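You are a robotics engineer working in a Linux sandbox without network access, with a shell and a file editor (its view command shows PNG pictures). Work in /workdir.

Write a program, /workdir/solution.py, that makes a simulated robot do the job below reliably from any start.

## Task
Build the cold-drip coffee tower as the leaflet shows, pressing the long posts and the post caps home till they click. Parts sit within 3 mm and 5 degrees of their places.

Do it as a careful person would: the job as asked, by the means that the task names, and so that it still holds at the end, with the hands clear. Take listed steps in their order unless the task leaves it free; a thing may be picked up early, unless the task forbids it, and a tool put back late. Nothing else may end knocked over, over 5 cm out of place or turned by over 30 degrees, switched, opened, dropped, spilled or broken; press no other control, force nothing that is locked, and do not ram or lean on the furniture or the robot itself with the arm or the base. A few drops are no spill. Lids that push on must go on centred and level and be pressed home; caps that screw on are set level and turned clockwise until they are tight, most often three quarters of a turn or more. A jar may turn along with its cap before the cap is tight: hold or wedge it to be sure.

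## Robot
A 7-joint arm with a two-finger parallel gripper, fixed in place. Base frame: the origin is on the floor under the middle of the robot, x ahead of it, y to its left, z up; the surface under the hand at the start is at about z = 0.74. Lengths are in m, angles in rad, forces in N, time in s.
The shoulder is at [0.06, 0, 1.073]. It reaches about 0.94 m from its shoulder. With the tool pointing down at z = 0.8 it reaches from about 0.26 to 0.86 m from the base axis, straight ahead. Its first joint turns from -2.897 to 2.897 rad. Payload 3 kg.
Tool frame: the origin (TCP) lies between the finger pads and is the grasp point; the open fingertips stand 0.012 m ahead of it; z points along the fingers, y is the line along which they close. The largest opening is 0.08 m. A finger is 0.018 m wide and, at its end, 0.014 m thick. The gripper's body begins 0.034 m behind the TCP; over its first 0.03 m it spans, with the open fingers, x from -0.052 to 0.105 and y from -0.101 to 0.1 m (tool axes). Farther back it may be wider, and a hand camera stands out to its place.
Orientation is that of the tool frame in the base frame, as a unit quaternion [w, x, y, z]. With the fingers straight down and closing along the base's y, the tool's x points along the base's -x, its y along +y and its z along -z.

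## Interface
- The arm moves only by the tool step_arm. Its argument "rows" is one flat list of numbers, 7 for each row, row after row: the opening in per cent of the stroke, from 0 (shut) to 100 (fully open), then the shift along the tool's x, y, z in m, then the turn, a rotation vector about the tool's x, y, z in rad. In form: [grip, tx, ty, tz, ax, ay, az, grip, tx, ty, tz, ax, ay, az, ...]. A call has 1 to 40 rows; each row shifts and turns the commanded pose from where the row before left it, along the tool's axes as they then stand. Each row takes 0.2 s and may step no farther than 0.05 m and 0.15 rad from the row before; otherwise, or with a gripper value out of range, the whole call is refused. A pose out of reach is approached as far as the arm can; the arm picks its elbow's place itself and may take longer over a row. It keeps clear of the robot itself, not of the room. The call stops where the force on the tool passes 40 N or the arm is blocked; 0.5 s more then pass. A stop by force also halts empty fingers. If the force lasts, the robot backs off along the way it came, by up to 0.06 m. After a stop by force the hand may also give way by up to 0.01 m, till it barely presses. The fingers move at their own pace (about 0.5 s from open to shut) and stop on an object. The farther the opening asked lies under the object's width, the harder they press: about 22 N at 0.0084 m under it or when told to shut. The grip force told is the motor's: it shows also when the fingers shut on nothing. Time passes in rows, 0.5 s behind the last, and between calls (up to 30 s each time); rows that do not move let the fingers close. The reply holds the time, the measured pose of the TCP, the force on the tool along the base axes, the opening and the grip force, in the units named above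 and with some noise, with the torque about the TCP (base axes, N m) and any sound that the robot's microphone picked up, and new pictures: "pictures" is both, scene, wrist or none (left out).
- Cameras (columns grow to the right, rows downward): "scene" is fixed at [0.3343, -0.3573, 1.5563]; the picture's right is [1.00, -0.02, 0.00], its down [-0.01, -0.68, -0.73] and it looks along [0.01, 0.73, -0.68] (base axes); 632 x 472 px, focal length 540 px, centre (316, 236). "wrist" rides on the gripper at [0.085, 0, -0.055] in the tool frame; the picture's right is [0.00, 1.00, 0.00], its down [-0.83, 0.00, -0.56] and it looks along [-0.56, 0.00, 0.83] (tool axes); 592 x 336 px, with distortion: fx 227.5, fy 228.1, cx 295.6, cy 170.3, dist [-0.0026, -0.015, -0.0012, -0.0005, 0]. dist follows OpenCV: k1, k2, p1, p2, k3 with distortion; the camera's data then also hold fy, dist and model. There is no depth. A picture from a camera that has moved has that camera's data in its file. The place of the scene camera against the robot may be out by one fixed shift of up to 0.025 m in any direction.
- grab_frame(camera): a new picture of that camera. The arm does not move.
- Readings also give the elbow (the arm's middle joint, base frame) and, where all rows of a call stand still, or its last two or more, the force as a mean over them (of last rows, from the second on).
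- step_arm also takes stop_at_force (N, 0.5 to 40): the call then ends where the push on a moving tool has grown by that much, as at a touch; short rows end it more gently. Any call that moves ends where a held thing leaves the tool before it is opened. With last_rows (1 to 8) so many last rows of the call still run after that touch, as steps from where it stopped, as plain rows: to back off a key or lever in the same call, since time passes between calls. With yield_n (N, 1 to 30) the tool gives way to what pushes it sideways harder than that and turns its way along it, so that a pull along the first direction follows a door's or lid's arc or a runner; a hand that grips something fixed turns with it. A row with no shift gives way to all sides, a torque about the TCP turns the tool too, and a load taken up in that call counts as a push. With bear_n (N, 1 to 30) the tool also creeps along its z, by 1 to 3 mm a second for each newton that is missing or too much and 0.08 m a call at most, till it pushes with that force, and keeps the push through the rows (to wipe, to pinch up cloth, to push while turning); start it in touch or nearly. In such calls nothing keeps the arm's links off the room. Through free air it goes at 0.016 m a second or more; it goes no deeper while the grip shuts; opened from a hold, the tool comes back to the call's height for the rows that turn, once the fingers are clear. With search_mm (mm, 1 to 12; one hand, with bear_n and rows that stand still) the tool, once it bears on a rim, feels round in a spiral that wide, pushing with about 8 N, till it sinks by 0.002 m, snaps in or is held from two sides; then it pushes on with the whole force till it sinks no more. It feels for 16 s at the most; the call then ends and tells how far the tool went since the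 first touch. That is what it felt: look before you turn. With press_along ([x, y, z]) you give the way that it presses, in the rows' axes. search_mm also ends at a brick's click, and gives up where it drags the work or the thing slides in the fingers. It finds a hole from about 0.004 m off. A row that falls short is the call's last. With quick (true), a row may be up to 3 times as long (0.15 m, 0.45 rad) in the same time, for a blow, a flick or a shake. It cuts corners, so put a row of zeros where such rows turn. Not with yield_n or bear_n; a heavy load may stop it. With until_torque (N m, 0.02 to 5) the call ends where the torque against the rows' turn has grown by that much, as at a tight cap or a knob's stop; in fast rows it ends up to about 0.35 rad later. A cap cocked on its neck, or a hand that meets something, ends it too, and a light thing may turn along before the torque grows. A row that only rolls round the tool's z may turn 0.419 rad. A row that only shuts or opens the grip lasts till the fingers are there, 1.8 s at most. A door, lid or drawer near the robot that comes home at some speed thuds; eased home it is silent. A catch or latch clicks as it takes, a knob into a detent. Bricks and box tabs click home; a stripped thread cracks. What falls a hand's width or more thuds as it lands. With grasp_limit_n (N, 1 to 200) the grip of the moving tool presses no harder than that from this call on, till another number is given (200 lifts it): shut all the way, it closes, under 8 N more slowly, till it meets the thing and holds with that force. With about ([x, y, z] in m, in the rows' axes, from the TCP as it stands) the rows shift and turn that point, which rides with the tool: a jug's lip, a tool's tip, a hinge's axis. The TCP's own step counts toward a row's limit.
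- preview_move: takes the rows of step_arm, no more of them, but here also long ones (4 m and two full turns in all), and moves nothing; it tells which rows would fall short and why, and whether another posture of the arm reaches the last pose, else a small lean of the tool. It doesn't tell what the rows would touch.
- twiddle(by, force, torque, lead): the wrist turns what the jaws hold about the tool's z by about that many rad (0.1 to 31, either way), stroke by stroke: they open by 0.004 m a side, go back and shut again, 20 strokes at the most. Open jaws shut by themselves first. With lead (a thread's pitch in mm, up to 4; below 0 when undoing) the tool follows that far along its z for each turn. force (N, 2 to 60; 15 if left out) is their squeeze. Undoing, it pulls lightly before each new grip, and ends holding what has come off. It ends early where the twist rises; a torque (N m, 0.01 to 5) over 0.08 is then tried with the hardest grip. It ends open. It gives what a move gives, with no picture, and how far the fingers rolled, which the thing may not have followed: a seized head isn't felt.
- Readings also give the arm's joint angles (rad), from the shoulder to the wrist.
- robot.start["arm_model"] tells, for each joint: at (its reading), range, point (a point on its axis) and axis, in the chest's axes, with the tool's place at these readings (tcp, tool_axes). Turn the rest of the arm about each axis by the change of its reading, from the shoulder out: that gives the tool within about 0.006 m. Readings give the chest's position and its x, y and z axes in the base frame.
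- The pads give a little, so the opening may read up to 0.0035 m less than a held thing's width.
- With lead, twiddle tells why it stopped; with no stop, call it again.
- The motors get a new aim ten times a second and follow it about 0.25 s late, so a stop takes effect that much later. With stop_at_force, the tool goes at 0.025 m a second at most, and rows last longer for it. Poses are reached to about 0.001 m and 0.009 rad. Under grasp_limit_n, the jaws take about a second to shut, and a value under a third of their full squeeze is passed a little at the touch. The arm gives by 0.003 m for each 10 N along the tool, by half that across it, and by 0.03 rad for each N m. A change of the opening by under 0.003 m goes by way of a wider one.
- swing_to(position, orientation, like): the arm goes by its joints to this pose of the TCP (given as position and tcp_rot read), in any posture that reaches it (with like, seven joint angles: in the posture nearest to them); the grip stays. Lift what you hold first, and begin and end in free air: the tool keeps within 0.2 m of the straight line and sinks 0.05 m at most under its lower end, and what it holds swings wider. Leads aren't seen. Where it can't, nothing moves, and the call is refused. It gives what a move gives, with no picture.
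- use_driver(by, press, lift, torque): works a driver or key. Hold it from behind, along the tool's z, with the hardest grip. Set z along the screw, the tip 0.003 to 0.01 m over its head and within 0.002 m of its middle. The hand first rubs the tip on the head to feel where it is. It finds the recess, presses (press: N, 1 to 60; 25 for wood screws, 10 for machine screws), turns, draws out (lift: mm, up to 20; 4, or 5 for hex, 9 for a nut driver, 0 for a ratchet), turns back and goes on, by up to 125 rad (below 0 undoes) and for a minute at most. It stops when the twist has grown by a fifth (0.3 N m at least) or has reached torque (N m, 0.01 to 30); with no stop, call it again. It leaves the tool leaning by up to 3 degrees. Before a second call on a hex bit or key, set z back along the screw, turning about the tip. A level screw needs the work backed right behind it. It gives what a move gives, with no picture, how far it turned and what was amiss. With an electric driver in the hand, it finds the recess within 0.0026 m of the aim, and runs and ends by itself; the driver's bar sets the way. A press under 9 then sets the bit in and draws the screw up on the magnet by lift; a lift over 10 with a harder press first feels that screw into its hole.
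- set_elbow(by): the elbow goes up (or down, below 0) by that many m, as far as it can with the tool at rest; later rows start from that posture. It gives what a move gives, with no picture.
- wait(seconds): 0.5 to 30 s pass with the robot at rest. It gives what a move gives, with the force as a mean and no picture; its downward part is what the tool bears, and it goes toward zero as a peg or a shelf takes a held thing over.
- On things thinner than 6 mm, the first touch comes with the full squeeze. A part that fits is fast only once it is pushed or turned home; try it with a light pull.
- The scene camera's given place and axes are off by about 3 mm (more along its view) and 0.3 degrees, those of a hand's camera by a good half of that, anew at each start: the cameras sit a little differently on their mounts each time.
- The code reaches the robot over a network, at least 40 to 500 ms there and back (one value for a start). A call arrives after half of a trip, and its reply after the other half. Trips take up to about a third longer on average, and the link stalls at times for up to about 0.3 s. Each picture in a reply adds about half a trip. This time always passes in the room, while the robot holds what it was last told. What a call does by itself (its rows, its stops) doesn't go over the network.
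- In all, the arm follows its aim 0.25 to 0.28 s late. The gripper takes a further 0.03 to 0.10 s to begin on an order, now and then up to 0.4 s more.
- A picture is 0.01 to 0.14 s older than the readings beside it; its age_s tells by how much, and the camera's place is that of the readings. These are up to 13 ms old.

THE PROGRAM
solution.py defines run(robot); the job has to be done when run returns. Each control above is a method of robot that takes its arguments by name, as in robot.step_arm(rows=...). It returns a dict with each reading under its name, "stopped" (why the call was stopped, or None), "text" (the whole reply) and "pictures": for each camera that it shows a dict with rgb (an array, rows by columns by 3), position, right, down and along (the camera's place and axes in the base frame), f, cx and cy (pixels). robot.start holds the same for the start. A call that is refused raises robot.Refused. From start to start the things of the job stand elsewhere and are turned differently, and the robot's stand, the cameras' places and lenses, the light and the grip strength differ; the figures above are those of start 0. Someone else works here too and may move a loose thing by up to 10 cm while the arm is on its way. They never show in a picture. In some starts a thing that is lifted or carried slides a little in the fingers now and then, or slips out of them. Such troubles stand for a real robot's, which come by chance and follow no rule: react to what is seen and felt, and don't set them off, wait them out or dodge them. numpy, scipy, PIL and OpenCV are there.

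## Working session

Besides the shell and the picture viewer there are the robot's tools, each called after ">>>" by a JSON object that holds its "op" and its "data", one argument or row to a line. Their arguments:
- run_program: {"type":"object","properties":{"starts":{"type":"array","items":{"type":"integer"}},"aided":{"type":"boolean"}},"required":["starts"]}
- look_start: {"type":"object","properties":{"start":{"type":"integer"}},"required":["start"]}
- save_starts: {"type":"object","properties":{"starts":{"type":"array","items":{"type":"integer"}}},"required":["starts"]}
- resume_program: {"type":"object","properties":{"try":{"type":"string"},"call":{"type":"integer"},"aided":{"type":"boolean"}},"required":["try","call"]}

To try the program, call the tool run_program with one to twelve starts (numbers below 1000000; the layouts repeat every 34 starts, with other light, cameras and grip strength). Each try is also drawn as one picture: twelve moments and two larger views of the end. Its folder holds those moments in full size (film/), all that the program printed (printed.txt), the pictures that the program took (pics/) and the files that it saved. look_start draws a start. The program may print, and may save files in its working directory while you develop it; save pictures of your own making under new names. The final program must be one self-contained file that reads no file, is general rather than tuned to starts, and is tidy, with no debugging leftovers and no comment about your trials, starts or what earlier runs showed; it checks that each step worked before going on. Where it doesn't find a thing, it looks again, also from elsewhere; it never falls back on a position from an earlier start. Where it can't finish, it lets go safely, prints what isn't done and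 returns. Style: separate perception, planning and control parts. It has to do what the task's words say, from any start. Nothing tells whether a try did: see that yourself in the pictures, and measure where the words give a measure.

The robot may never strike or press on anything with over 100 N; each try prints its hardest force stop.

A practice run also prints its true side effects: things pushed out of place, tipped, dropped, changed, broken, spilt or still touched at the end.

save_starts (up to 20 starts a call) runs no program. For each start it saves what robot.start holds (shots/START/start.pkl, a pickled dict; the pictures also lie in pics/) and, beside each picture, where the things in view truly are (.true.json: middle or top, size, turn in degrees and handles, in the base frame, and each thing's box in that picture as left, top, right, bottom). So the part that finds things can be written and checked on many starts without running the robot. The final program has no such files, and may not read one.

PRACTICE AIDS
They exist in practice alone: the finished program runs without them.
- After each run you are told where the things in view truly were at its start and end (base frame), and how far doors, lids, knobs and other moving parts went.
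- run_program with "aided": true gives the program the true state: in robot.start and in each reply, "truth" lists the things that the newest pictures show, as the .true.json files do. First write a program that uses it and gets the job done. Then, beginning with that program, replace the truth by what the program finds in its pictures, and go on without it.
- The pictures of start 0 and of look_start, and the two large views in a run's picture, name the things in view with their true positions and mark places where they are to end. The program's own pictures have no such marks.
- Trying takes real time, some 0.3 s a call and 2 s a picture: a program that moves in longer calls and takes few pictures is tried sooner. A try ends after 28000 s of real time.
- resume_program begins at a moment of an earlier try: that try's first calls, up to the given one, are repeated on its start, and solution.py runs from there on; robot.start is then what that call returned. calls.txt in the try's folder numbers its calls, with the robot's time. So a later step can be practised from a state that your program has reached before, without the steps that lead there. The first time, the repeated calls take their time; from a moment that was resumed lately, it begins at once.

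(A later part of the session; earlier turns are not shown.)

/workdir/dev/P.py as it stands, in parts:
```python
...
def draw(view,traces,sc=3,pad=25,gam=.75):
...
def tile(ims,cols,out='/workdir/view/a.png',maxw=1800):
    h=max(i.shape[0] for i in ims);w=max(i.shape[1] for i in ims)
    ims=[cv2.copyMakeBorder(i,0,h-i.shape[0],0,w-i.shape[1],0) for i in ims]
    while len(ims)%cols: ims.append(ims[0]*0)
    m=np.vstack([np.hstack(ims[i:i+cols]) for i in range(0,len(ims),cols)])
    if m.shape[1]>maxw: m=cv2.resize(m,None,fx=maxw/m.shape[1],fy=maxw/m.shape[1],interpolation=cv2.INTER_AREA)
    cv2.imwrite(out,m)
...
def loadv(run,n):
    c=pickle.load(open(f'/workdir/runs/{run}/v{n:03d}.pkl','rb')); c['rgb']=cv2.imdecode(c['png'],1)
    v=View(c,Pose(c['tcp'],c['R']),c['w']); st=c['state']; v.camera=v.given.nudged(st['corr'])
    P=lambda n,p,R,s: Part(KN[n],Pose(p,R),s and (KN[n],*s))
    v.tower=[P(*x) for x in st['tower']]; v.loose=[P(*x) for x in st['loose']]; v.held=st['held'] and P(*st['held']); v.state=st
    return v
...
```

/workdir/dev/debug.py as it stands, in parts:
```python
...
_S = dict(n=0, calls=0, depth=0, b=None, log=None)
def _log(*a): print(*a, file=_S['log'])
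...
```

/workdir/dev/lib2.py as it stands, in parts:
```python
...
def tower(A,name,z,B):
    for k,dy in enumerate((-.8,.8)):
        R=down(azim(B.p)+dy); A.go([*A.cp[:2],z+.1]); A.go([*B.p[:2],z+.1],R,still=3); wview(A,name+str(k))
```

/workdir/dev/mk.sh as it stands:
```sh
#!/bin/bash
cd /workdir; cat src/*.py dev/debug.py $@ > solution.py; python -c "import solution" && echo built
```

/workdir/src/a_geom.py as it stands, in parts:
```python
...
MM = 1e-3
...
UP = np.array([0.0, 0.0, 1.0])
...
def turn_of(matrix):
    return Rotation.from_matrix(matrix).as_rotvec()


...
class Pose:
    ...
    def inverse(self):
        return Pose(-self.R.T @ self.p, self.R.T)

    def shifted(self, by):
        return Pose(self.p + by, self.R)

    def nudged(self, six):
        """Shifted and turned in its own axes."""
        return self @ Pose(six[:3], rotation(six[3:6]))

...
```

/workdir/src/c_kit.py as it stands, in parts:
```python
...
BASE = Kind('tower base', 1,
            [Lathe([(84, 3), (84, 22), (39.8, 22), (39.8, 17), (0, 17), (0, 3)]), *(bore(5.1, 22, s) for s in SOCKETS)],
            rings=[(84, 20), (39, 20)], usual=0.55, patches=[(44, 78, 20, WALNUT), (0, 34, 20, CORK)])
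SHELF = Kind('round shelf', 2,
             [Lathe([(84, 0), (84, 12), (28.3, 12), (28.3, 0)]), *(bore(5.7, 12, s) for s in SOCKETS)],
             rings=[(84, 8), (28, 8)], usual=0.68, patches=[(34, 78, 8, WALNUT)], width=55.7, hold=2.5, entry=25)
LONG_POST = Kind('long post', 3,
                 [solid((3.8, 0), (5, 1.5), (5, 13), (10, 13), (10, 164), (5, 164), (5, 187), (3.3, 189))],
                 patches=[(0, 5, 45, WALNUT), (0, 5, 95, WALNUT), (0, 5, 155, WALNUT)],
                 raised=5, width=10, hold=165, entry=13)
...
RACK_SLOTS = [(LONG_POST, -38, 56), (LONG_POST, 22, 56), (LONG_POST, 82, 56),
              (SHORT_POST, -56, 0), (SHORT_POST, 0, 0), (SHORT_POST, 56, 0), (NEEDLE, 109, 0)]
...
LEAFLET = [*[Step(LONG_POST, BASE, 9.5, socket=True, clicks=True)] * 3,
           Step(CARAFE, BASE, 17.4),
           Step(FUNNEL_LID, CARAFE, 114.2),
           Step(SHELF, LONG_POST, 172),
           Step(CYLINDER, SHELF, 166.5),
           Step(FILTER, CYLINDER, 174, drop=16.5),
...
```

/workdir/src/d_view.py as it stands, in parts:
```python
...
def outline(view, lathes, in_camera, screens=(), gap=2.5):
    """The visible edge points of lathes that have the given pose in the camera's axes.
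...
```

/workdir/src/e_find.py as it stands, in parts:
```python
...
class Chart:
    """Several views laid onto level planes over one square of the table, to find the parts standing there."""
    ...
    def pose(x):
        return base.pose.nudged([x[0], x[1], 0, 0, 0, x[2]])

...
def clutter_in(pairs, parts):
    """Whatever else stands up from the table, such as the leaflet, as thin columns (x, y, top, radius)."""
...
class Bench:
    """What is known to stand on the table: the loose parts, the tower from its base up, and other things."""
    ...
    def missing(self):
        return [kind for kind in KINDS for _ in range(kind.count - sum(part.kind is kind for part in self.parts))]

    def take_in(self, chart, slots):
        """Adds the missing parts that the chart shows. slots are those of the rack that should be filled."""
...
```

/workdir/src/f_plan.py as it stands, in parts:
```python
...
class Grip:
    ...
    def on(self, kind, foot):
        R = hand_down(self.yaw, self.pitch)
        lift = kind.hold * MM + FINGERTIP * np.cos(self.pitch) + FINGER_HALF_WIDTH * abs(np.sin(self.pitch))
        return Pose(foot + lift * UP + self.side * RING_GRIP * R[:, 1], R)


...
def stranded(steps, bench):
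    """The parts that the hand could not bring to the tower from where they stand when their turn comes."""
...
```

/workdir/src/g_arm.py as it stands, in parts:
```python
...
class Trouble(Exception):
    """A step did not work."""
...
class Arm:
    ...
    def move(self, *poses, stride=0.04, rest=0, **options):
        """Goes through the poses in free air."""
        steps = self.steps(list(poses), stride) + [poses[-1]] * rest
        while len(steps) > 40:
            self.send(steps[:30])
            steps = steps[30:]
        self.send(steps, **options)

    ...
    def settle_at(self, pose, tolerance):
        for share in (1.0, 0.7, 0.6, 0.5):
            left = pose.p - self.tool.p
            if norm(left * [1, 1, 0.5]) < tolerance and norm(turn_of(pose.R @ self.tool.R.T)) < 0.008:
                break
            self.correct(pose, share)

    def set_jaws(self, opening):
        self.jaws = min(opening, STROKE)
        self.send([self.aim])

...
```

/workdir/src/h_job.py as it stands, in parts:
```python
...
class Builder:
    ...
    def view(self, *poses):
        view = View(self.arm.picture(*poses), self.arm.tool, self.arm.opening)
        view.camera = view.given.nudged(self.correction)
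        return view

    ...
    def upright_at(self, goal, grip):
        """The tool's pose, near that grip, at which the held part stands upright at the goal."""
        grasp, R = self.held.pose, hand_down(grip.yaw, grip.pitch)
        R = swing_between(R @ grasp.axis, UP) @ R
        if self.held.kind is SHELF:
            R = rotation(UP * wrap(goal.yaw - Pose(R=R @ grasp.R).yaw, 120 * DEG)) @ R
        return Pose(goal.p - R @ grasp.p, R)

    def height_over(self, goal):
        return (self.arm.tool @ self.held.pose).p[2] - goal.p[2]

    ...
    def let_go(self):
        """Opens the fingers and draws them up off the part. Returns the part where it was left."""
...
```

```bash
cd /workdir; for r in 013 014 015; do echo == $r; grep -n -i -B6 -A4 "pop" runs/${r}_start0/log.txt | cut -c1-220 | head -60; done
```

```text
== 013
96-   >> ['stops so far: 1, the hardest at 40 N']
97-shelf1 cz 932.5 p [397.2 487.  933.1] F [ 0.1  0.4 -1. ] T [0.08, 0.03, -0.03] w 0.0554
98-   >> ['stops so far: 1, the hardest at 40 N']
99-shelf1 cz 930.5 p [397.1 486.3 931.4] F [ 0.5  0.3 -1.5] T [0.04, 0.02, 0.02] w 0.0554
100-   >> ['stops so far: 1, the hardest at 40 N']
101-shelf1 cz 928.5 p [397.2 486.3 929.7] F [-0.7 -0.1 -1.8] T [0.06, 0.03, -0.04] w 0.0554
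102:   >> ['heard: pop', 'stops so far: 1, the hardest at 40 N']
103-shelf1 cz 926.5 p [397.4 486.2 927.3] F [-0.1 -0.3 -1.5] T [0.06, 0.01, -0.02] w 0.0554
104-   >> ['heard: snap', 'stops so far: 1, the hardest at 40 N']
105-shelf1 cz 924.5 p [397.4 486.6 926. ] F [1.  1.  1.9] T [-0.22, -0.05, 0.0] w 0.0554
106-   >> ['stops so far: 1, the hardest at 40 N']
107-shelf1 cz 922.5 p [397.5 486.2 924.4] F [-0.6  0.5  3.1] T [-0.36, -0.11, -0.03] w 0.0554
108:   >> ['heard: pop', 'stops so far: 1, the hardest at 40 N']
109-   >> ['stops so far: 1, the hardest at 40 N']
110-   >> ['stops so far: 1, the hardest at 40 N']
111-   >> ['stops so far: 1, the hardest at 40 N']
112-   >> ['stops so far: 1, the hardest at 40 N']
== 014
88-filt cz 993.2 p [412.  433.7 992.8] F [ 0.   0.4 -0.3] T [0.01, 0.0, -0.01] w 0.0131
89-filt cz 989.2 p [411.2 433.9 990. ] F [ 0.4  0.4 -0.1] T [-0.01, 0.01, -0.03] w 0.0131
90-filt cz 985.2 p [411.3 432.9 985.5] F [-0.5 -0.2 -0.2] T [0.02, 0.06, -0.01] w 0.0131
91-filt cz 981.2 p [411.1 432.8 982. ] F [ 0.2  0.2 -0.5] T [0.04, -0.04, -0.03] w 0.0131
92-filt cz 977.2 p [412.2 432.8 978. ] F [-0.3 -0.1  0.1] T [0.01, 0.01, -0.02] w 0.0131
93-filt cz 973.2 p [412.5 432.9 975.2] F [-0.6 -0.3  3.7] T [0.0, 0.05, 0.02] w 0.0131
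94:   >> ['heard: pop']
95-filt cz 969.2 p [412.7 433.  974.9] F [-0.6 -2.7 11.3] T [-0.04, 0.01, -0.01] w 0.0131
== 015
34-  aligned [ 0.8 -0.4  0.6] 3
35-   >> ["stopped in row 9: the force on the tool changed by as much as was asked; the commanded pose now lies on the row's line, as far along as the tool got"]
36-lowered foot [-0.4 -0.5  0.2] F [ 0.23 -0.27  0.52] T [-0.01, 0.0, 0.04]
37-locate short post [542.7 336.2 758. ] 0.0 sup 0.91 114
38-  aligned [-0.2  0.1  4.3] 3
39-grip p [0.5427 0.3358 0.8823] err [0.3 2.2 4.3] [18. 10. -6.] F [-0.26  3.41  8.08] T [0.37, 0.4, -0.19] w 0.0093 22.4 t 425.1
40:   >> ['heard: pop']
41-lift p [0.5415 0.3343 1.1499] err [-0.9  0.7 -0.1] [4. 1. 2.] F [ 0.1   0.04 -0.07] T [0.0, 0.0, 0.0] w 0.0091 22.0 t 428.7
42-inhand short post [ -0.7   1.2   0.4 -18.1  -0.3  -0. ] foot [ -0.6   1.2 124.7] sup 0.74 100 spread [1.4 0.2 0.9 3.4 9.7 0.1]
43-  aligned [-0.1 -0.  -1.3] 1
44-   >> ["stopped in row 11: the force on the tool changed by as much as was asked; the commanded pose now lies on the row's line, as far along as the tool got"]
```

```bash
cd /workdir; cat > /tmp/exp.py <<'EOF'

def _row(arm, tag, p0):
    r = arm.reply
    _log('   ', tag, (arm.tool.p - p0) * 1e3, 'F', np.round(arm.force, 2).tolist(), 'T', np.array(r['torque']) * 1e3, 'rot', turn_of(arm.tool.R @ arm.aim.R.T) * 1e3)
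_lower = Builder.lower_into
def _low(b, goal, grip, entry):
    if b.held.kind is not SHELF: return _lower(b, goal, grip, entry)
    arm = b.arm
    tool = b.upright_at(goal, grip)
    arm.settle_at(tool.shifted((entry + 4 * MM) * UP), 0.4 * MM)
    drop = _S['mode']
    for k in range(32):
        arm.move(arm.aim.shifted(-1.0 * MM * UP), rest=6)
        _row(arm, 'shelf', tool.p)
        if arm.force[2] > 2: break
        if drop and b.height_over(goal) < 21 * MM:
            _log('release'); b.let_go(); b.view(); break
    raise Trouble('experiment over')
Builder.lower_into = _low
_fit = Builder.fit
def _f(b, step, way):
    _fit(b, step, way)
    arm = b.arm
    if len(b.bench.tower) == 2:
        _S['mode'] = b.bench.tower[0].pose.p[1] < 0
        if _S['mode']: return
        post = b.bench.tower[1]
        tool = way.put.on(LONG_POST, post.pose.p).shifted(12 * MM * UP)
        arm.move(tool.shifted(25 * MM * UP)); arm.move(tool, stride=0.005); arm.set_jaws(13 * MM); arm.settle_at(tool, .5 * MM)
        y = tool.R[:, 1]; _log('y', y * 10)
        for d in [.5] * 10 + [-.5] * 10:
            arm.move(arm.aim.shifted(d * MM * y), rest=10)
            _log('    push %.2f  F %.2f %.2f' % ((arm.tool.p - tool.p) @ y * 1e3, arm.force @ y, arm.force[2]))
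        arm.set_jaws(0)
        for d in range(8):
            arm.move(arm.aim.shifted(-.5 * MM * UP), rest=10)
            _log('    down %.2f  F %.2f' % ((arm.tool.p - tool.p)[2] * 1e3, arm.force[2]))
            if arm.force[2] > 10: break
        arm.set_jaws(18 * MM); arm.move(tool.shifted(45 * MM * UP))
Builder.fit = _f
EOF
dev/mk.sh /tmp/exp.py
```

```text
built
```

>>> {"op": "run_program", "data": {
  "starts": [6,0,13,2]
}}

```text
start 6: the program ran to its end; ended at 155 s after 59 calls; force stops 0; side effects: drip long0 is still touched; picture: runs/024_start6/film.png
truly, at the start (base frame, m): tower base middle [0.424, 0.388, 0.751], turned 134.0 degrees; short post middle [0.649, 0.327, 0.822], turned -46.0 degrees; short post middle [0.688, 0.286, 0.822], turned -46.0 degrees; short post middle [0.727, 0.246, 0.822], turned -46.0 degrees; round shelf middle [0.294, 0.547, 0.746], turned -43.0 degrees; round shelf middle [0.045, 0.642, 0.746], turned -3.0 degrees; glass carafe middle [0.487, 0.194, 0.792], turned 63.0 degrees; funnel lid middle [0.241, 0.334, 0.75], turned -134.0 degrees; grounds cylinder middle [0.525, 0.01, 0.777], turned -64.0 degrees; filter disc middle [0.198, 0.716, 0.769], turned -133.0 degrees; shower lid middle [0.14, 0.41, 0.749], turned -56.0 degrees; water flask middle [0.691, 0.094, 0.792], turned -150.0 degrees; flask lid middle [0.248, 0.777, 0.75], turned -83.0 degrees; valve needle middle [0.764, 0.208, 0.807], turned -46.0 degrees; long post middle [0.702, 0.353, 0.839], turned -46.0 degrees; post cap middle [0.186, 0.47, 0.751], turned 68.0 degrees
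truly, at the end (base frame, m): tower base middle [0.424, 0.388, 0.751], turned 134.0 degrees; short post middle [0.649, 0.327, 0.822], turned -46.0 degrees; short post middle [0.688, 0.286, 0.822], turned -46.0 degrees; short post middle [0.727, 0.246, 0.822], turned -46.0 degrees; round shelf middle [0.294, 0.547, 0.746], turned -43.0 degrees; round shelf middle [0.045, 0.642, 0.746], turned -3.0 degrees; glass carafe middle [0.487, 0.194, 0.792], turned 63.0 degrees; funnel lid middle [0.241, 0.334, 0.75], turned -134.0 degrees; grounds cylinder middle [0.525, 0.01, 0.777], turned -64.0 degrees; filter disc middle [0.198, 0.716, 0.769], turned -133.0 degrees; shower lid middle [0.14, 0.41, 0.749], turned -56.0 degrees; water flask middle [0.691, 0.094, 0.792], turned -150.0 degrees; flask lid middle [0.248, 0.777, 0.75], turned -83.0 degrees; valve needle middle [0.764, 0.208, 0.807], turned -46.0 degrees; long post middle [0.406, 0.449, 0.86], turned 23.0 degrees; post cap middle [0.186, 0.47, 0.751], turned 68.0 degrees
Not done: the long post does not go in

start 0: the program did not end by itself; ended at 83 s after 20 calls; force stops 0; side effects: none; picture: runs/024_start0/film.png
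truly, at the start (base frame, m): tower base middle [0.413, 0.434, 0.751], turned -43.0 degrees; short post middle [0.544, 0.336, 0.822], turned -32.0 degrees; short post middle [0.591, 0.306, 0.822], turned -32.0 degrees; short post middle [0.639, 0.276, 0.822], turned -32.0 degrees; round shelf middle [0.289, 0.687, 0.746], turned -44.0 degrees; round shelf middle [-0.057, 0.729, 0.746], turned 21.0 degrees; glass carafe middle [0.512, 0.233, 0.792], turned 8.0 degrees; funnel lid middle [0.278, 0.376, 0.75], turned 48.0 degrees; grounds cylinder middle [0.467, 0.107, 0.777], turned 148.0 degrees; filter disc middle [0.129, 0.574, 0.769], turned -62.0 degrees; shower lid middle [0.042, 0.499, 0.749], turned -53.0 degrees; water flask middle [0.643, 0.104, 0.792], turned 35.0 degrees; flask lid middle [0.2, 0.827, 0.75], turned 119.0 degrees; valve needle middle [0.683, 0.247, 0.807], turned -32.0 degrees; long post middle [0.589, 0.373, 0.839], turned -32.0 degrees; post cap middle [0.222, 0.403, 0.751], turned 125.0 degrees
truly, at the end (base frame, m): tower base middle [0.413, 0.434, 0.751], turned -43.0 degrees; short post middle [0.544, 0.336, 0.822], turned -32.0 degrees; short post middle [0.591, 0.306, 0.822], turned -32.0 degrees; short post middle [0.639, 0.276, 0.822], turned -32.0 degrees; round shelf middle [0.289, 0.687, 0.746], turned -44.0 degrees; round shelf middle [-0.057, 0.729, 0.746], turned 21.0 degrees; glass carafe middle [0.512, 0.233, 0.792], turned 8.0 degrees; funnel lid middle [0.278, 0.376, 0.75], turned 48.0 degrees; grounds cylinder middle [0.467, 0.107, 0.777], turned 148.0 degrees; filter disc middle [0.129, 0.574, 0.769], turned -62.0 degrees; shower lid middle [0.042, 0.499, 0.749], turned -53.0 degrees; water flask middle [0.643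, 0.104, 0.792], turned 35.0 degrees; flask lid middle [0.2, 0.827, 0.75], turned 119.0 degrees; valve needle middle [0.683, 0.247, 0.807], turned -32.0 degrees; long post middle [0.589, 0.373, 0.839], turned -32.0 degrees; post cap middle [0.222, 0.403, 0.751], turned 125.0 degrees

start 13: the program ran to its end; ended at 277 s after 85 calls; force stops 0; side effects: none; picture: runs/024_start13/film.png
truly, at the start (base frame, m): tower base middle [0.461, -0.455, 0.751], turned -63.0 degrees; short post middle [0.31, -0.622, 0.822], turned -134.0 degrees; short post middle [0.271, -0.662, 0.822], turned -134.0 degrees; short post middle [0.232, -0.703, 0.822], turned -134.0 degrees; round shelf middle [0.591, -0.293, 0.746], turned -135.0 degrees; round shelf middle [0.702, -0.052, 0.746], turned -48.0 degrees; glass carafe middle [0.235, -0.504, 0.792], turned 168.0 degrees; funnel lid middle [0.257, -0.358, 0.75], turned -17.0 degrees; grounds cylinder middle [0.154, -0.41, 0.777], turned 140.0 degrees; filter disc middle [0.315, -0.221, 0.769], turned -152.0 degrees; shower lid middle [0.526, -0.163, 0.749], turned 118.0 degrees; water flask middle [0.074, -0.66, 0.792], turned -175.0 degrees; flask lid middle [0.822, -0.139, 0.75], turned -165.0 degrees; valve needle middle [0.195, -0.741, 0.807], turned -134.0 degrees; long post middle [0.338, -0.674, 0.839], turned -134.0 degrees; post cap middle [0.35, -0.325, 0.751], turned 56.0 degrees
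truly, at the end (base frame, m): tower base middle [0.461, -0.454, 0.751], turned -63.0 degrees; short post middle [0.31, -0.622, 0.822], turned -134.0 degrees; short post middle [0.271, -0.662, 0.822], turned -134.0 degrees; short post middle [0.232, -0.703, 0.822], turned -134.0 degrees; round shelf middle [0.591, -0.293, 0.746], turned -135.0 degrees; round shelf middle [0.702, -0.052, 0.746], turned -48.0 degrees; glass carafe middle [0.331, -0.482, 0.783], turned 120.0 degrees; funnel lid middle [0.257, -0.358, 0.75], turned -17.0 degrees; grounds cylinder middle [0.154, -0.41, 0.777], turned 140.0 degrees; filter disc middle [0.315, -0.221, 0.769], turned -152.0 degrees; shower lid middle [0.526, -0.163, 0.749], turned 118.0 degrees; water flask middle [0.074, -0.66, 0.792], turned -175.0 degrees; flask lid middle [0.822, -0.139, 0.75], turned -165.0 degrees; valve needle middle [0.195, -0.741, 0.807], turned -134.0 degrees; long post middle [0.458, -0.52, 0.844], turned -83.0 degrees; post cap middle [0.35, -0.325, 0.751], turned 56.0 degrees
Not done: the part slipped out of the fingers

start 2: the program ran to its end; ended at 626 s after 208 calls; force stops 0; side effects: drip shelf0 is still touched; picture: runs/024_start2/film.png
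truly, at the start (base frame, m): tower base middle [0.51, 0.494, 0.751], turned -33.0 degrees; short post middle [0.663, 0.431, 0.822], turned -66.0 degrees; short post middle [0.687, 0.38, 0.822], turned -66.0 degrees; short post middle [0.71, 0.329, 0.822], turned -66.0 degrees; round shelf middle [0.371, 0.663, 0.746], turned -47.0 degrees; round shelf middle [0.087, 0.74, 0.746], turned -11.0 degrees; glass carafe middle [0.511, 0.274, 0.792], turned -49.0 degrees; funnel lid middle [0.315, 0.368, 0.75], turned 154.0 degrees; grounds cylinder middle [0.625, 0.253, 0.777], turned 140.0 degrees; filter disc middle [0.303, 0.515, 0.769], turned 62.0 degrees; shower lid middle [0.177, 0.556, 0.749], turned -177.0 degrees; water flask middle [0.577, 0.143, 0.792], turned -156.0 degrees; flask lid middle [0.285, 0.801, 0.75], turned 27.0 degrees; valve needle middle [0.731, 0.28, 0.807], turned -66.0 degrees; long post middle [0.722, 0.438, 0.839], turned -66.0 degrees; post cap middle [0.475, 0.201, 0.751], turned 91.0 degrees
truly, at the end (base frame, m): tower base middle [0.51, 0.494, 0.751], turned -32.0 degrees; short post middle [0.663, 0.431, 0.822], turned -66.0 degrees; short post middle [0.687, 0.38, 0.822], turned -66.0 degrees; short post middle [0.71, 0.329, 0.822], turned -66.0 degrees; round shelf middle [0.509, 0.494, 0.918], turned -153.0 degrees; round shelf middle [0.087, 0.74, 0.746], turned -11.0 degrees; glass carafe middle [0.509, 0.494, 0.809], turned -42.0 degrees; grounds cylinder middle [0.625, 0.253, 0.777], turned 140.0 degrees; filter disc middle [0.303, 0.515, 0.769], turned 62.0 degrees; shower lid middle [0.177, 0.556, 0.749], turned -177.0 degrees; water flask middle [0.577, 0.143, 0.792], turned -156.0 degrees; flask lid middle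 [0.285, 0.801, 0.75], turned 27.0 degrees; valve needle middle [0.731, 0.28, 0.807], turned -66.0 degrees; long post middle [0.545, 0.55, 0.844], turned -102.0 degrees; post cap middle [0.475, 0.201, 0.751], turned 91.0 degrees; long post middle [0.541, 0.436, 0.844], turned 17.0 degrees
the glass carafe is not where it was
Not done: experiment over
```

```bash
cd /workdir; echo == 0; cat runs/024_start0/log.txt runs/024_start0/printed.txt; tail -3 runs/024_start0/calls.txt; ls -la --time-style=full-iso runs/024_start0 | tail -5; echo == 6; cat runs/024_start6/log.txt; echo == 13; grep -A100 "TAKE glass" runs/024_start13/log.txt; free -m
```

```text
== 0
calibrate [ 0.2  1.  -3.  -3.1  0.1  0.8] base [412.  433.9 740. ] sup 0.95
18 69.3 s step_arm
19 74.6 s step_arm
20 83.2 s step_arm
-rw-r--r--  1 agent agent  239500 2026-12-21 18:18:08.712883022 +0000 v015.pkl
-rw-r--r--  1 agent agent  240575 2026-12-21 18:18:10.908883152 +0000 v016.pkl
-rw-r--r--  1 agent agent  239810 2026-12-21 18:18:16.564883489 +0000 v017.pkl
-rw-r--r--  1 agent agent  239862 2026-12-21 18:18:21.207765390 +0000 v018.pkl
-rw-r--r--  1 agent agent  243609 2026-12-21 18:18:26.414194934 +0000 v019.pkl
== 6
calibrate [ 1.2 -0.6 -2.  -0.5 -0.4  2.7] base [424.6 388.5 740. ] sup 0.96
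    v2 locate funnel lid [-1.2  1.6  0. ] sup 0.61 n 18
take_in 15 views; missing []
TAKE long post call 20 t 81 at [702.4 353.1] pitch 0 turn -45->1 side 0 cost 1.5 goal [409.  452.6   9.5]
    v20 locate long post [0.3 0.8 0. ] sup 0.83 n 87
    settle 0.9/2 0.9/6
    v21 inhand firm [-0.6  1.4  0.  -6.  -2.9 -0. ] foot [-0.1  0.3 -0. ] sup 0.88 n 78 w 9.2
    v21 inhand slid [-1.1  1.5  0.4 -8.5 -5.6 -0. ] foot [ 0.1  0.  -0.4] sup 0.92 n 78 w 9.2
    v22 inhand firm [ 0.5 -1.  -0.  -4.3 -2.2  0. ] foot [ 0.1 -2.   0. ] sup 0.95 n 77 w 9.2
    v22 inhand slid [  1.   -0.7  -0.4 -22.4  26.9  -0. ] foot [ 5.6 -2.2  0.3] sup 0.81 n 80 w 9.2
    v22 locate tower base [-0.3  0.2 -0.9] sup 0.92 n 159
    feel -8 mm 3.5 N free F [0.5 0.2 0.3] w 9.2 foot [408.1 452.8  34.6]
    settle 0.6/6 0.4/6
    feel -21 mm 3.5 N touch F [0.  0.  0.7] w 9.2 foot [409.4 453.8  20.8]
    settle 0.7/4 0.5/6
    feel -21 mm 3.5 N touch F [-0.1 -0.6  0.6] w 9.2 foot [409.9 453.8  20.4]
    settle 0.6/4
    feel -21 mm 3.5 N touch F [0.4 0.2 0.5] w 9.2 foot [407.3 451.6  21.8]
    settle 0.8/4 1.0/4 0.6/4
    feel -21 mm 3.5 N touch F [0.1 0.2 0.6] w 9.2 foot [407.9 454.   21.1]
    settle 0.5/7
    feel -21 mm 3.5 N touch F [0.1 0.  0.8] w 9.2 foot [411.  451.4  21.7]
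    settle 0.4/4
    feel -21 mm 3.5 N touch F [ 0.3  0.1 -0.2] w 9.2 foot [411.1 456.3  22. ]
    settle 1.0/10 0.7/7 0.4/5
    feel -21 mm 3.5 N touch F [-0.2 -0.3  0.6] w 9.2 foot [406.2 449.7  22. ]
  TROUBLE ('the long post does not go in',) call 59
END cpu 92 s, t 155, tower 1
== 13
TAKE glass carafe call 77 t 254 at [ 235.  -504.7] pitch 0 turn 1->76 side 0 cost 21.7 goal [ 461.4 -455.4   17.4]
    v32 locate glass carafe [ 0.3 -0.7 -0. ] sup 0.91 n 218
    settle 0.4/3
    v33 inhand firm [ 0.1 -0.   0.  -2.1 -0.4  0. ] foot [-0.3  0.1 -0. ] sup 0.87 n 217 w 51.7
    v33 inhand slid [ 0.7 -2.3 -0.5 21.5  4.6  0. ] foot [-0.2  0.2  0.5] sup 0.81 n 216 w 51.7
      STOP call 85 ['contact_force: [0.4, -0.7, -0.5]', 'grip_width: 0.0', 'gripper_force: 15.6', 'joint angles: [-0.578, -0.058, -0.649, 2.1, -0.045, 1.084, 0.021]', "joints allow a turn about the tool's z of: [1.92, -3.665]", 'stopped in row 8: the held thing left the tool; the commanded pose is now the measured one']
  TROUBLE ('the part slipped out of the fingers',) call 85
END cpu 95 s, t 276, tower 4
               total        used        free      shared  buff/cache   available
Mem:            3991         314        3649          13         245        3676
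Swap:              0           0           0
```

```bash
cd /workdir; grep -v "inhand\|settle" runs/024_start2/log.txt | cut -c1-170
```

```text
calibrate [-0.8  2.4 -1.9  0.8  2.8  1.2] base [508.6 494.5 740. ] sup 0.95
    v2 locate funnel lid [-1.1  2.1 -0. ] sup 0.59 n 17
    v2 locate funnel lid [ 0.4 -0.1 -0. ] sup 0.56 n 16
take_in 15 views; missing []
TAKE long post call 20 t 87 at [721.  438.6] pitch 10 turn 51->-2 side 0 cost 2.3 goal [545.  549.6   9.5]
    v20 locate long post [-0.4 -0.  -0. ] sup 1.00 n 97
    v22 locate tower base [0.1 0.1 0. ] sup 0.96 n 92
    feel -7 mm 3.5 N free F [ 0.   0.6 -1.1] w 9.3 foot [545.6 549.   34.7]
      HEARD ['snap'] call 35 F [ 0.1  0.3 -1. ]
    feel -21 mm 3.5 N touch F [ 0.1  0.3 -1. ] w 9.3 foot [544.8 549.7   9. ]
    feel -5 mm 9.0 N free F [-0.8  2.8  5.8] w 9.3 foot [545.  549.7   9. ]
    v23 locate tower2 [0.1 0.3 1.1] sup 0.93 n 157
    v23 locate long post [-0.1 -0.1  0. ] sup 0.96 n 85
y [-7.3  6.9  0. ]
    push 0.38  F -0.90 -0.36
    push 0.31  F -0.99 0.02
    push 0.59  F -2.54 0.38
    push 0.73  F -2.71 0.29
    push 1.50  F -2.86 0.37
    push 1.50  F -2.79 0.18
    push 2.06  F -3.33 0.11
    push 2.14  F -3.07 0.26
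    push 3.47  F -2.97 0.49
    push 3.47  F -3.01 0.45
    push 3.47  F -3.02 0.51
    push 2.43  F -3.22 0.12
    push 2.43  F -3.07 0.07
    push 2.43  F -3.00 0.15
    push 2.01  F -2.80 0.10
    push 1.57  F -2.50 0.09
    push 1.43  F -1.42 0.05
    push 1.43  F -1.03 -0.06
    push 0.78  F 0.07 0.08
    push 0.23  F 0.04 -0.06
    down 0.02  F 0.14
    down 0.02  F 2.48
    down 0.02  F 2.55
    down 0.02  F 4.01
    down 0.02  F 4.09
    down 0.02  F 5.56
    down 0.02  F 5.61
    down 0.02  F 5.58
TAKE long post call 75 t 246 at [745.8 383.9] pitch 10 turn -65->4 side 0 cost 2.3 goal [538.4 435.9   9.5]
    v24 locate long post [ 0.2 -0.3  0. ] sup 0.85 n 97
    v26 locate tower2 [-0.5  0.8  8.4] sup 0.96 n 300
    feel -8 mm 3.5 N free F [ 1.1  0.9 -1. ] w 9.2 foot [538.7 438.2  34.3]
    feel -21 mm 3.5 N touch F [-0.4 -0.1  0.2] w 9.2 foot [539.  437.1  21. ]
      HEARD ['snap'] call 96 F [-1.3 -3.3  0.5]
    feel -21 mm 3.5 N touch F [-1.3 -3.3  0.5] w 9.2 foot [539.3 437.1   9.5]
    feel -5 mm 9.0 N touch F [-0.8 -2.2 -0.2] w 9.2 foot [539.3 436.8   9.3]
    v27 locate tower3 [ 0.4 -0.2  6.3] sup 0.93 n 323
    v27 locate long post [-0.1 -0.  -0. ] sup 0.90 n 79
TAKE long post call 100 t 310 at [770.6 329.3] pitch 0 turn -10->-35 side 0 cost 1.5 goal [443.  498.1   9.5]
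    v28 locate long post [-0.  0. -0.] sup 0.98 n 85
    v30 locate tower3 [0.6 0.1 3.2] sup 0.90 n 299
    feel -7 mm 3.5 N free F [ 0.6  0.  -0.6] w 9.3 foot [443.1 498.1  34.1]
      HEARD ['snap'] call 118 F [ 0.1  1.7 -0.7]
    feel -21 mm 3.5 N touch F [ 0.1  1.7 -0.7] w 9.3 foot [443.9 498.5   9.2]
    feel -5 mm 9.0 N touch F [ 0.1 -0.2  1.6] w 9.3 foot [443.6 498.6   9.2]
    v31 locate tower4 [-0.2  0.2 -3.7] sup 0.88 n 352
    v31 locate long post [-0.   0.2 -0. ] sup 0.88 n 69
TAKE glass carafe call 122 t 372 at [510.4 274.8] pitch 0 turn -1->10 side 0 cost 21.8 goal [509.3 495.4  17.4]
    v32 locate glass carafe [6.2 6.3 0. ] sup 0.21 n 217
  TROUBLE ('the glass carafe is not where it was',) call 125
take_in 3 views; missing []
TAKE glass carafe call 128 t 404 at [539.8 323.8] pitch 0 turn 16->10 side 0 cost 21.8 goal [509.3 495.4  17.4]
    v36 locate glass carafe [-0.   0.8 -0. ] sup 0.91 n 220
    v38 locate tower4 [-0.  -0.   2.8] sup 0.88 n 313
    feel -151 mm 3.5 N free F [-0.1 -0.1 -1.2] w 51.7 foot [506.9 495.3  33.1]
    feel -13 mm 3.5 N touch F [ 0.4 -0.2 -0.7] w 51.7 foot [508.7 496.   17.1]
    v39 locate tower5 [ 0.   0.2 -0.4] sup 0.79 n 718
    v39 locate glass carafe [-1.1 -0.6 -0. ] sup 0.91 n 156
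TAKE funnel lid call 146 t 456 at [313.9 368.3] pitch 0 turn -45->130 side 0 cost 18.5 goal [508.1 495.1 114.2]
    v40 locate funnel lid [0.5 0.5 0. ] sup 0.99 n 135
    v42 locate tower5 [-0.4 -0.6  2. ] sup 0.82 n 627
    feel -38 mm 3.5 N free F [ 0.8 -0.1 -0.2] w 54.4 foot [507.3 494.5 134.4]
    feel -16 mm 3.5 N touch F [ 0.1 -0.4 -0.3] w 54.4 foot [507.2 494.9 114. ]
    v43 locate tower6 [0.1 0.2 4.4] sup 0.83 n 635
    v43 locate funnel lid [ 0.5  0.1 -0. ] sup 0.98 n 114
TAKE round shelf call 164 t 509 at [370.5 663.9] pitch 0 turn 56->-34 side 1 cost 0.9 goal [509.  495.3 172. ]
    v44 locate round shelf [-0.4  0.5  4.1] sup 0.84 n 457
    v46 locate tower6 [ 0.4  0.6 -7.5] sup 0.92 n 370
    feel -1 mm 3.5 N free F [ 0.7 -0.5 -1.8] w 56.2 foot [509.9 496.5 208.6]
    shelf [-0.3 -0.1 27.9] F [0.12, 0.09, -1.53] T [70. 20. 30.] rot [ 0.5 -2.1 -2.1]
    shelf [-0.3 -0.  27.4] F [-0.01, 0.3, -1.21] T [60. 20. 30.] rot [ 0.5 -2.1 -2.1]
    shelf [-0.1  0.2 26.1] F [0.15, 0.08, -1.41] T [60. 30.  0.] rot [ 0.5 -2.1 -2.1]
    shelf [-0.1  0.3 25.6] F [0.12, 0.08, -1.55] T [ 90.   0. -20.] rot [ 0.5 -2.1 -2.1]
      HEARD ['pop'] call 183 F [ 0.1  0.3 -1.2]
    shelf [-0.5 -0.  24. ] F [0.06, 0.31, -1.17] T [60. 10. 10.] rot [ 0.5 -2.1 -2.1]
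    shelf [-0.4  0.1 23.5] F [-0.16, -0.11, -1.41] T [90. 20. 20.] rot [ 0.5 -2.1 -2.1]
    shelf [-0.4 -0.6 21.8] F [0.21, 0.32, -1.42] T [130. -10.  40.] rot [ 0.5 -2.1 -0.1]
    shelf [-0.5 -0.3 20.8] F [-0.03, 0.18, -1.57] T [ 80. -20.  10.] rot [ 0.5 -2.1 -2.1]
    shelf [-0.5 -0.2 20.3] F [0.01, -0.14, -1.56] T [90. 20. 20.] rot [ 0.5 -2.1 -2.1]
    shelf [-0.3 -0.2 18.9] F [0.0, 0.0, -1.38] T [80. 10.  0.] rot [ 0.5 -2.1 -2.1]
    shelf [-0.6 -0.  18.2] F [-0.12, 0.13, -1.46] T [ 80.  20. -10.] rot [ 0.5 -2.1 -2.1]
    shelf [-0.3 -0.  17.4] F [-0.25, 0.02, -1.31] T [ 40. -10. -20.] rot [ 0.5 -2.1 -2.1]
    shelf [-0.3  0.1 15.7] F [0.12, 0.07, -1.42] T [120.  10. -10.] rot [ 0.5 -2.1 -2.1]
    shelf [-0.4  0.2 15.4] F [0.25, 0.15, -1.57] T [70. 10. 50.] rot [ 0.5 -2.1 -2.1]
    shelf [-0.4  0.2 13.9] F [-0.01, 0.23, -1.55] T [ 60.  40. -10.] rot [ 0.5 -2.1 -2.1]
    shelf [-0.8 -0.2 13.2] F [0.23, -0.03, -1.33] T [50. 10. 20.] rot [ 0.5 -2.1 -2.1]
    shelf [-0.8 -0.1 12.7] F [0.07, 0.16, -1.53] T [50. 40. 30.] rot [ 0.5 -2.1 -2.1]
    shelf [-0.5 -0.1 10.9] F [0.19, -0.05, -1.47] T [ 90.  20. -30.] rot [ 0.5 -2.1 -2.1]
    shelf [-0.5 -0.1 10.4] F [0.11, 0.0, -1.6] T [ 80.  20. -20.] rot [ 0.5 -2.1 -2.1]
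    shelf [-0.6 -0.   9. ] F [-0.05, 0.14, -1.53] T [ 90.  20. -10.] rot [ 0.5 -2.1 -2.1]
    shelf [-0.6  0.1  8.5] F [-0.06, 0.17, -1.34] T [ 90.  50. -20.] rot [ 0.5 -2.1 -2.1]
    shelf [-0.8 -0.7  7. ] F [0.33, 0.09, -1.56] T [90. 20. 20.] rot [ 0.5 -2.1 -0.1]
    shelf [-0.7 -0.6  6.5] F [0.33, 0.24, -1.63] T [80. 40. 30.] rot [ 0.5 -2.1 -0.1]
    shelf [-0.6 -0.4  4.8] F [0.16, -0.1, -1.55] T [90. 40. 10.] rot [ 0.5 -2.1 -2.1]
    shelf [-0.6 -0.3  4.3] F [0.08, -0.04, -1.5] T [ 90.  50. -10.] rot [ 0.5 -2.1 -2.1]
    shelf [-0.6 -0.2  3.2] F [0.16, 0.04, -1.35] T [ 90.  10. -10.] rot [ 0.5 -2.1 -2.1]
    shelf [-0.6 -0.1  2.7] F [-0.01, -0.08, -1.51] T [ 30.   0. -20.] rot [ 0.5 -2.1 -2.1]
    shelf [-0.6 -0.   0.8] F [-0.1, 0.17, -1.37] T [110.  40.  10.] rot [ 0.5 -2.1 -2.1]
    shelf [-0.6  0.1  0.4] F [0.03, -0.12, -1.34] T [30. 70. 10.] rot [ 0.5 -2.1 -2.1]
    shelf [-0.6  0.1  0.4] F [-0.19, -0.14, 2.11] T [-50.  50.  40.] rot [-1.5 -2.4 -2.1]
  TROUBLE ('experiment over',) call 208
END cpu 99 s, t 626, tower 6
```

```bash
cd /workdir; ls runs/024_start13/film; tail -8 runs/024_start13/calls.txt; python - <<'EOF'
import cv2,glob
fs=sorted(glob.glob('runs/024_start13/film/*'))
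im=cv2.imread('runs/024_start13/film.png'); print(im.shape)
h=im.shape[0]
cv2.imwrite('view/a.png',im[int(h*.55):])
EOF
```

```text
00_0s.png
01_17s.png
02_41s.png
03_55s.png
04_70s.png
05_94s.png
06_139s.png
07_167s.png
08_193s.png
09_216s.png
10_254s.png
11_277s.png
78 259.3 s step_arm
79 265.0 s step_arm
80 266.1 s step_arm
81 267.6 s step_arm
82 269.6 s step_arm
83 271.4 s step_arm
84 273.7 s step_arm
85 276.4 s step_arm
(1000, 1280, 3)
```

View /workdir/view/a.png

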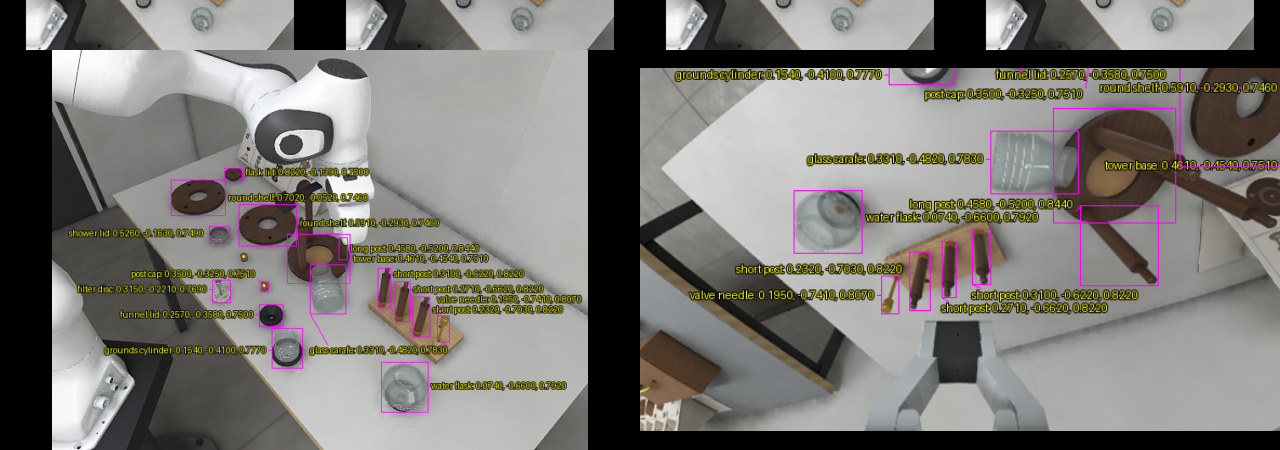

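```bash
cd /workdir/dev; cat > prof.py <<'EOF'
from P import *
import time,resource,cProfile,pstats
run=sys.argv[1]
vs=[loadv(run,n) for n in range(20)]
st=loadv(run,20)
for v in vs: v.camera=v.given.nudged(st.state['corr'])
views=vs[:7]+vs[7:17:2]+vs[17:20]
b=Bench(); b.tower=st.tower
pr=cProfile.Profile(); pr.enable()
t=time.process_time()
b.take_in(Chart(views,b.tower[0].pose.p,.7),RACK_SLOTS); print('take_in',time.process_time()-t,resource.getrusage(0).ru_maxrss/1e3,'MB',[k.name for k in b.missing()])
t=time.process_time(); b.clutter=clutter_in(zip(vs[7:17:2],vs[8:17:2]),b.parts); print('clutter',time.process_time()-t,len(b.clutter))
t=time.process_time(); s=stranded(LEAFLET,b); print('stranded',time.process_time()-t,[p.kind.name for p in s],resource.getrusage(0).ru_maxrss/1e3,'MB')
pr.disable(); pstats.Stats(pr).sort_stats('cumtime').print_stats(28)
EOF
python prof.py 024_start6 | cut -c1-150 | grep -v "^$"; cat /sys/fs/cgroup/memory.events 2>/dev/null
```

```text
take_in 20.445130901000002 1122.54 MB []
clutter 0.1091975839999968 132
stranded 16.494405909999998 [] 1122.54 MB
         8818765 function calls (8818744 primitive calls) in 35.142 seconds
   Ordered by: cumulative time
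   List reduced from 366 to 28 due to restriction <28>
   ncalls  tottime  percall  cumtime  percall filename:lineno(function)
        1    0.000    0.000   18.555   18.555 all:735(take_in)
        1    0.000    0.000   16.507   16.507 all:1003(stranded)
       19    0.000    0.000   16.503    0.869 all:995(plan_step)
       19    0.000    0.000   16.500    0.868 {built-in method builtins.next}
       38    0.000    0.000   16.500    0.434 all:1000(<genexpr>)
       19    0.000    0.000   16.500    0.868 all:986(best_transfer)
       19    0.008    0.000   16.463    0.866 all:947(transfers)
      375    0.046    0.000   14.594    0.039 all:959(<genexpr>)
     9000    0.326    0.000   14.514    0.002 all:910(grip_cost)
        1    0.001    0.001   11.628   11.628 all:621(identify)
        9    0.008    0.001    9.537    1.060 all:550(guesses)
       12    0.005    0.000    7.360    0.613 all:543(colour)
       16    0.010    0.001    7.344    0.459 all:534(coloured)
       32    3.182    0.099    7.166    0.224 all:500(layer)
        1    0.000    0.000    6.926    6.926 all:642(identify_rack)
       16    0.019    0.001    6.734    0.421 all:525(roundness)
        1    0.007    0.007    5.203    5.203 all:558(rack_guesses)
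       80    4.732    0.059    4.732    0.059 {filter2D}
    27459    4.083    0.000    4.351    0.000 all:853(gaps)
    20511    1.443    0.000    3.930    0.000 all:859(clearances)
       41    0.001    0.000    3.700    0.090 all:601(locate)
       41    0.035    0.001    3.602    0.088 all:448(fit_edges)
     6948    0.717    0.000    3.057    0.000 all:864(rise_needed)
     1153    0.257    0.000    2.730    0.002 {built-in method builtins.sum}
      777    0.079    0.000    2.558    0.003 all:393(outline)
      256    0.063    0.000    2.073    0.008 all:536(<genexpr>)
    10539    0.111    0.000    1.972    0.000 all:788(headroom)
    24324    0.504    0.000    1.903    0.000 all:777(arm_joints)
```

```bash
cd /workdir; head -16 runs/022_start6/log.txt; python - <<'EOF'
import cv2,glob,sys
sys.path.insert(0,'dev')
from P import *
v=loadv('024_start6',22)
h=v.held
t=[outline(v,LONG_POST.lathes,v.camera.inverse()@v.tool@h.pose),outline(v,BASE.lathes,v.camera.inverse()@v.tower[0].pose)]
a=draw(v,t,4)
v=loadv('022_start6',22)
h=v.held
t=[outline(v,LONG_POST.lathes,v.camera.inverse()@v.tool@h.pose),outline(v,BASE.lathes,v.camera.inverse()@v.tower[0].pose)]
tile([a,draw(v,t,4)],2)
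EOF
```

```text
calibrate [ 1.2 -0.6 -2.  -0.5 -0.5  2.6] base [424.7 388.5 740. ] sup 0.96
    v2 locate funnel lid [-2.5  1.4  0. ] sup 0.53 n 17
take_in 15 views; missing []
TAKE long post call 20 t 84 at [702.4 353.1] pitch 0 turn -45->1 side 0 cost 1.5 goal [409.  452.6   9.5]
    v20 locate long post [0.2 0.7 0. ] sup 0.85 n 87
    settle 0.2/7
    v21 inhand firm [ 0.   1.4  0.1 -0.4 -1.5  0. ] foot [-0.9  1.  -0. ] sup 0.81 n 78 w 9.3
    v21 inhand slid [ -0.4   1.4   0.7 -19.1  24.6   0. ] foot [ 5.1  0.7 -0.8] sup 0.70 n 81 w 9.3
    v22 inhand firm [ 0.7 -0.9  0.  -4.7  0.2 -0. ] foot [ 0.3 -1.8 -0. ] sup 0.92 n 78 w 9.3
    v22 inhand slid [  0.8  -0.8   0.2 -24.   32.5  -0. ] foot [ 6.8 -1.9 -0.3] sup 0.81 n 80 w 9.3
    v22 locate tower base [-0.3  0.1 -1.5] sup 0.94 n 162
    feel -9 mm 3.5 N free F [-1.   0.7 -0.4] w 9.3 foot [407.9 452.1  34.1]
    settle 0.6/7 0.3/7
      HEARD ['snap'] call 34 F [ 0.5  1.2 -2.1]
    feel -21 mm 3.5 N touch F [ 0.5  1.2 -2.1] w 9.3 foot [409.  453.5   8.6]
    feel -4 mm 9.0 N free F [-1.2 -1.   6.6] w 9.3 foot [409.2 453.8   8.6]
```

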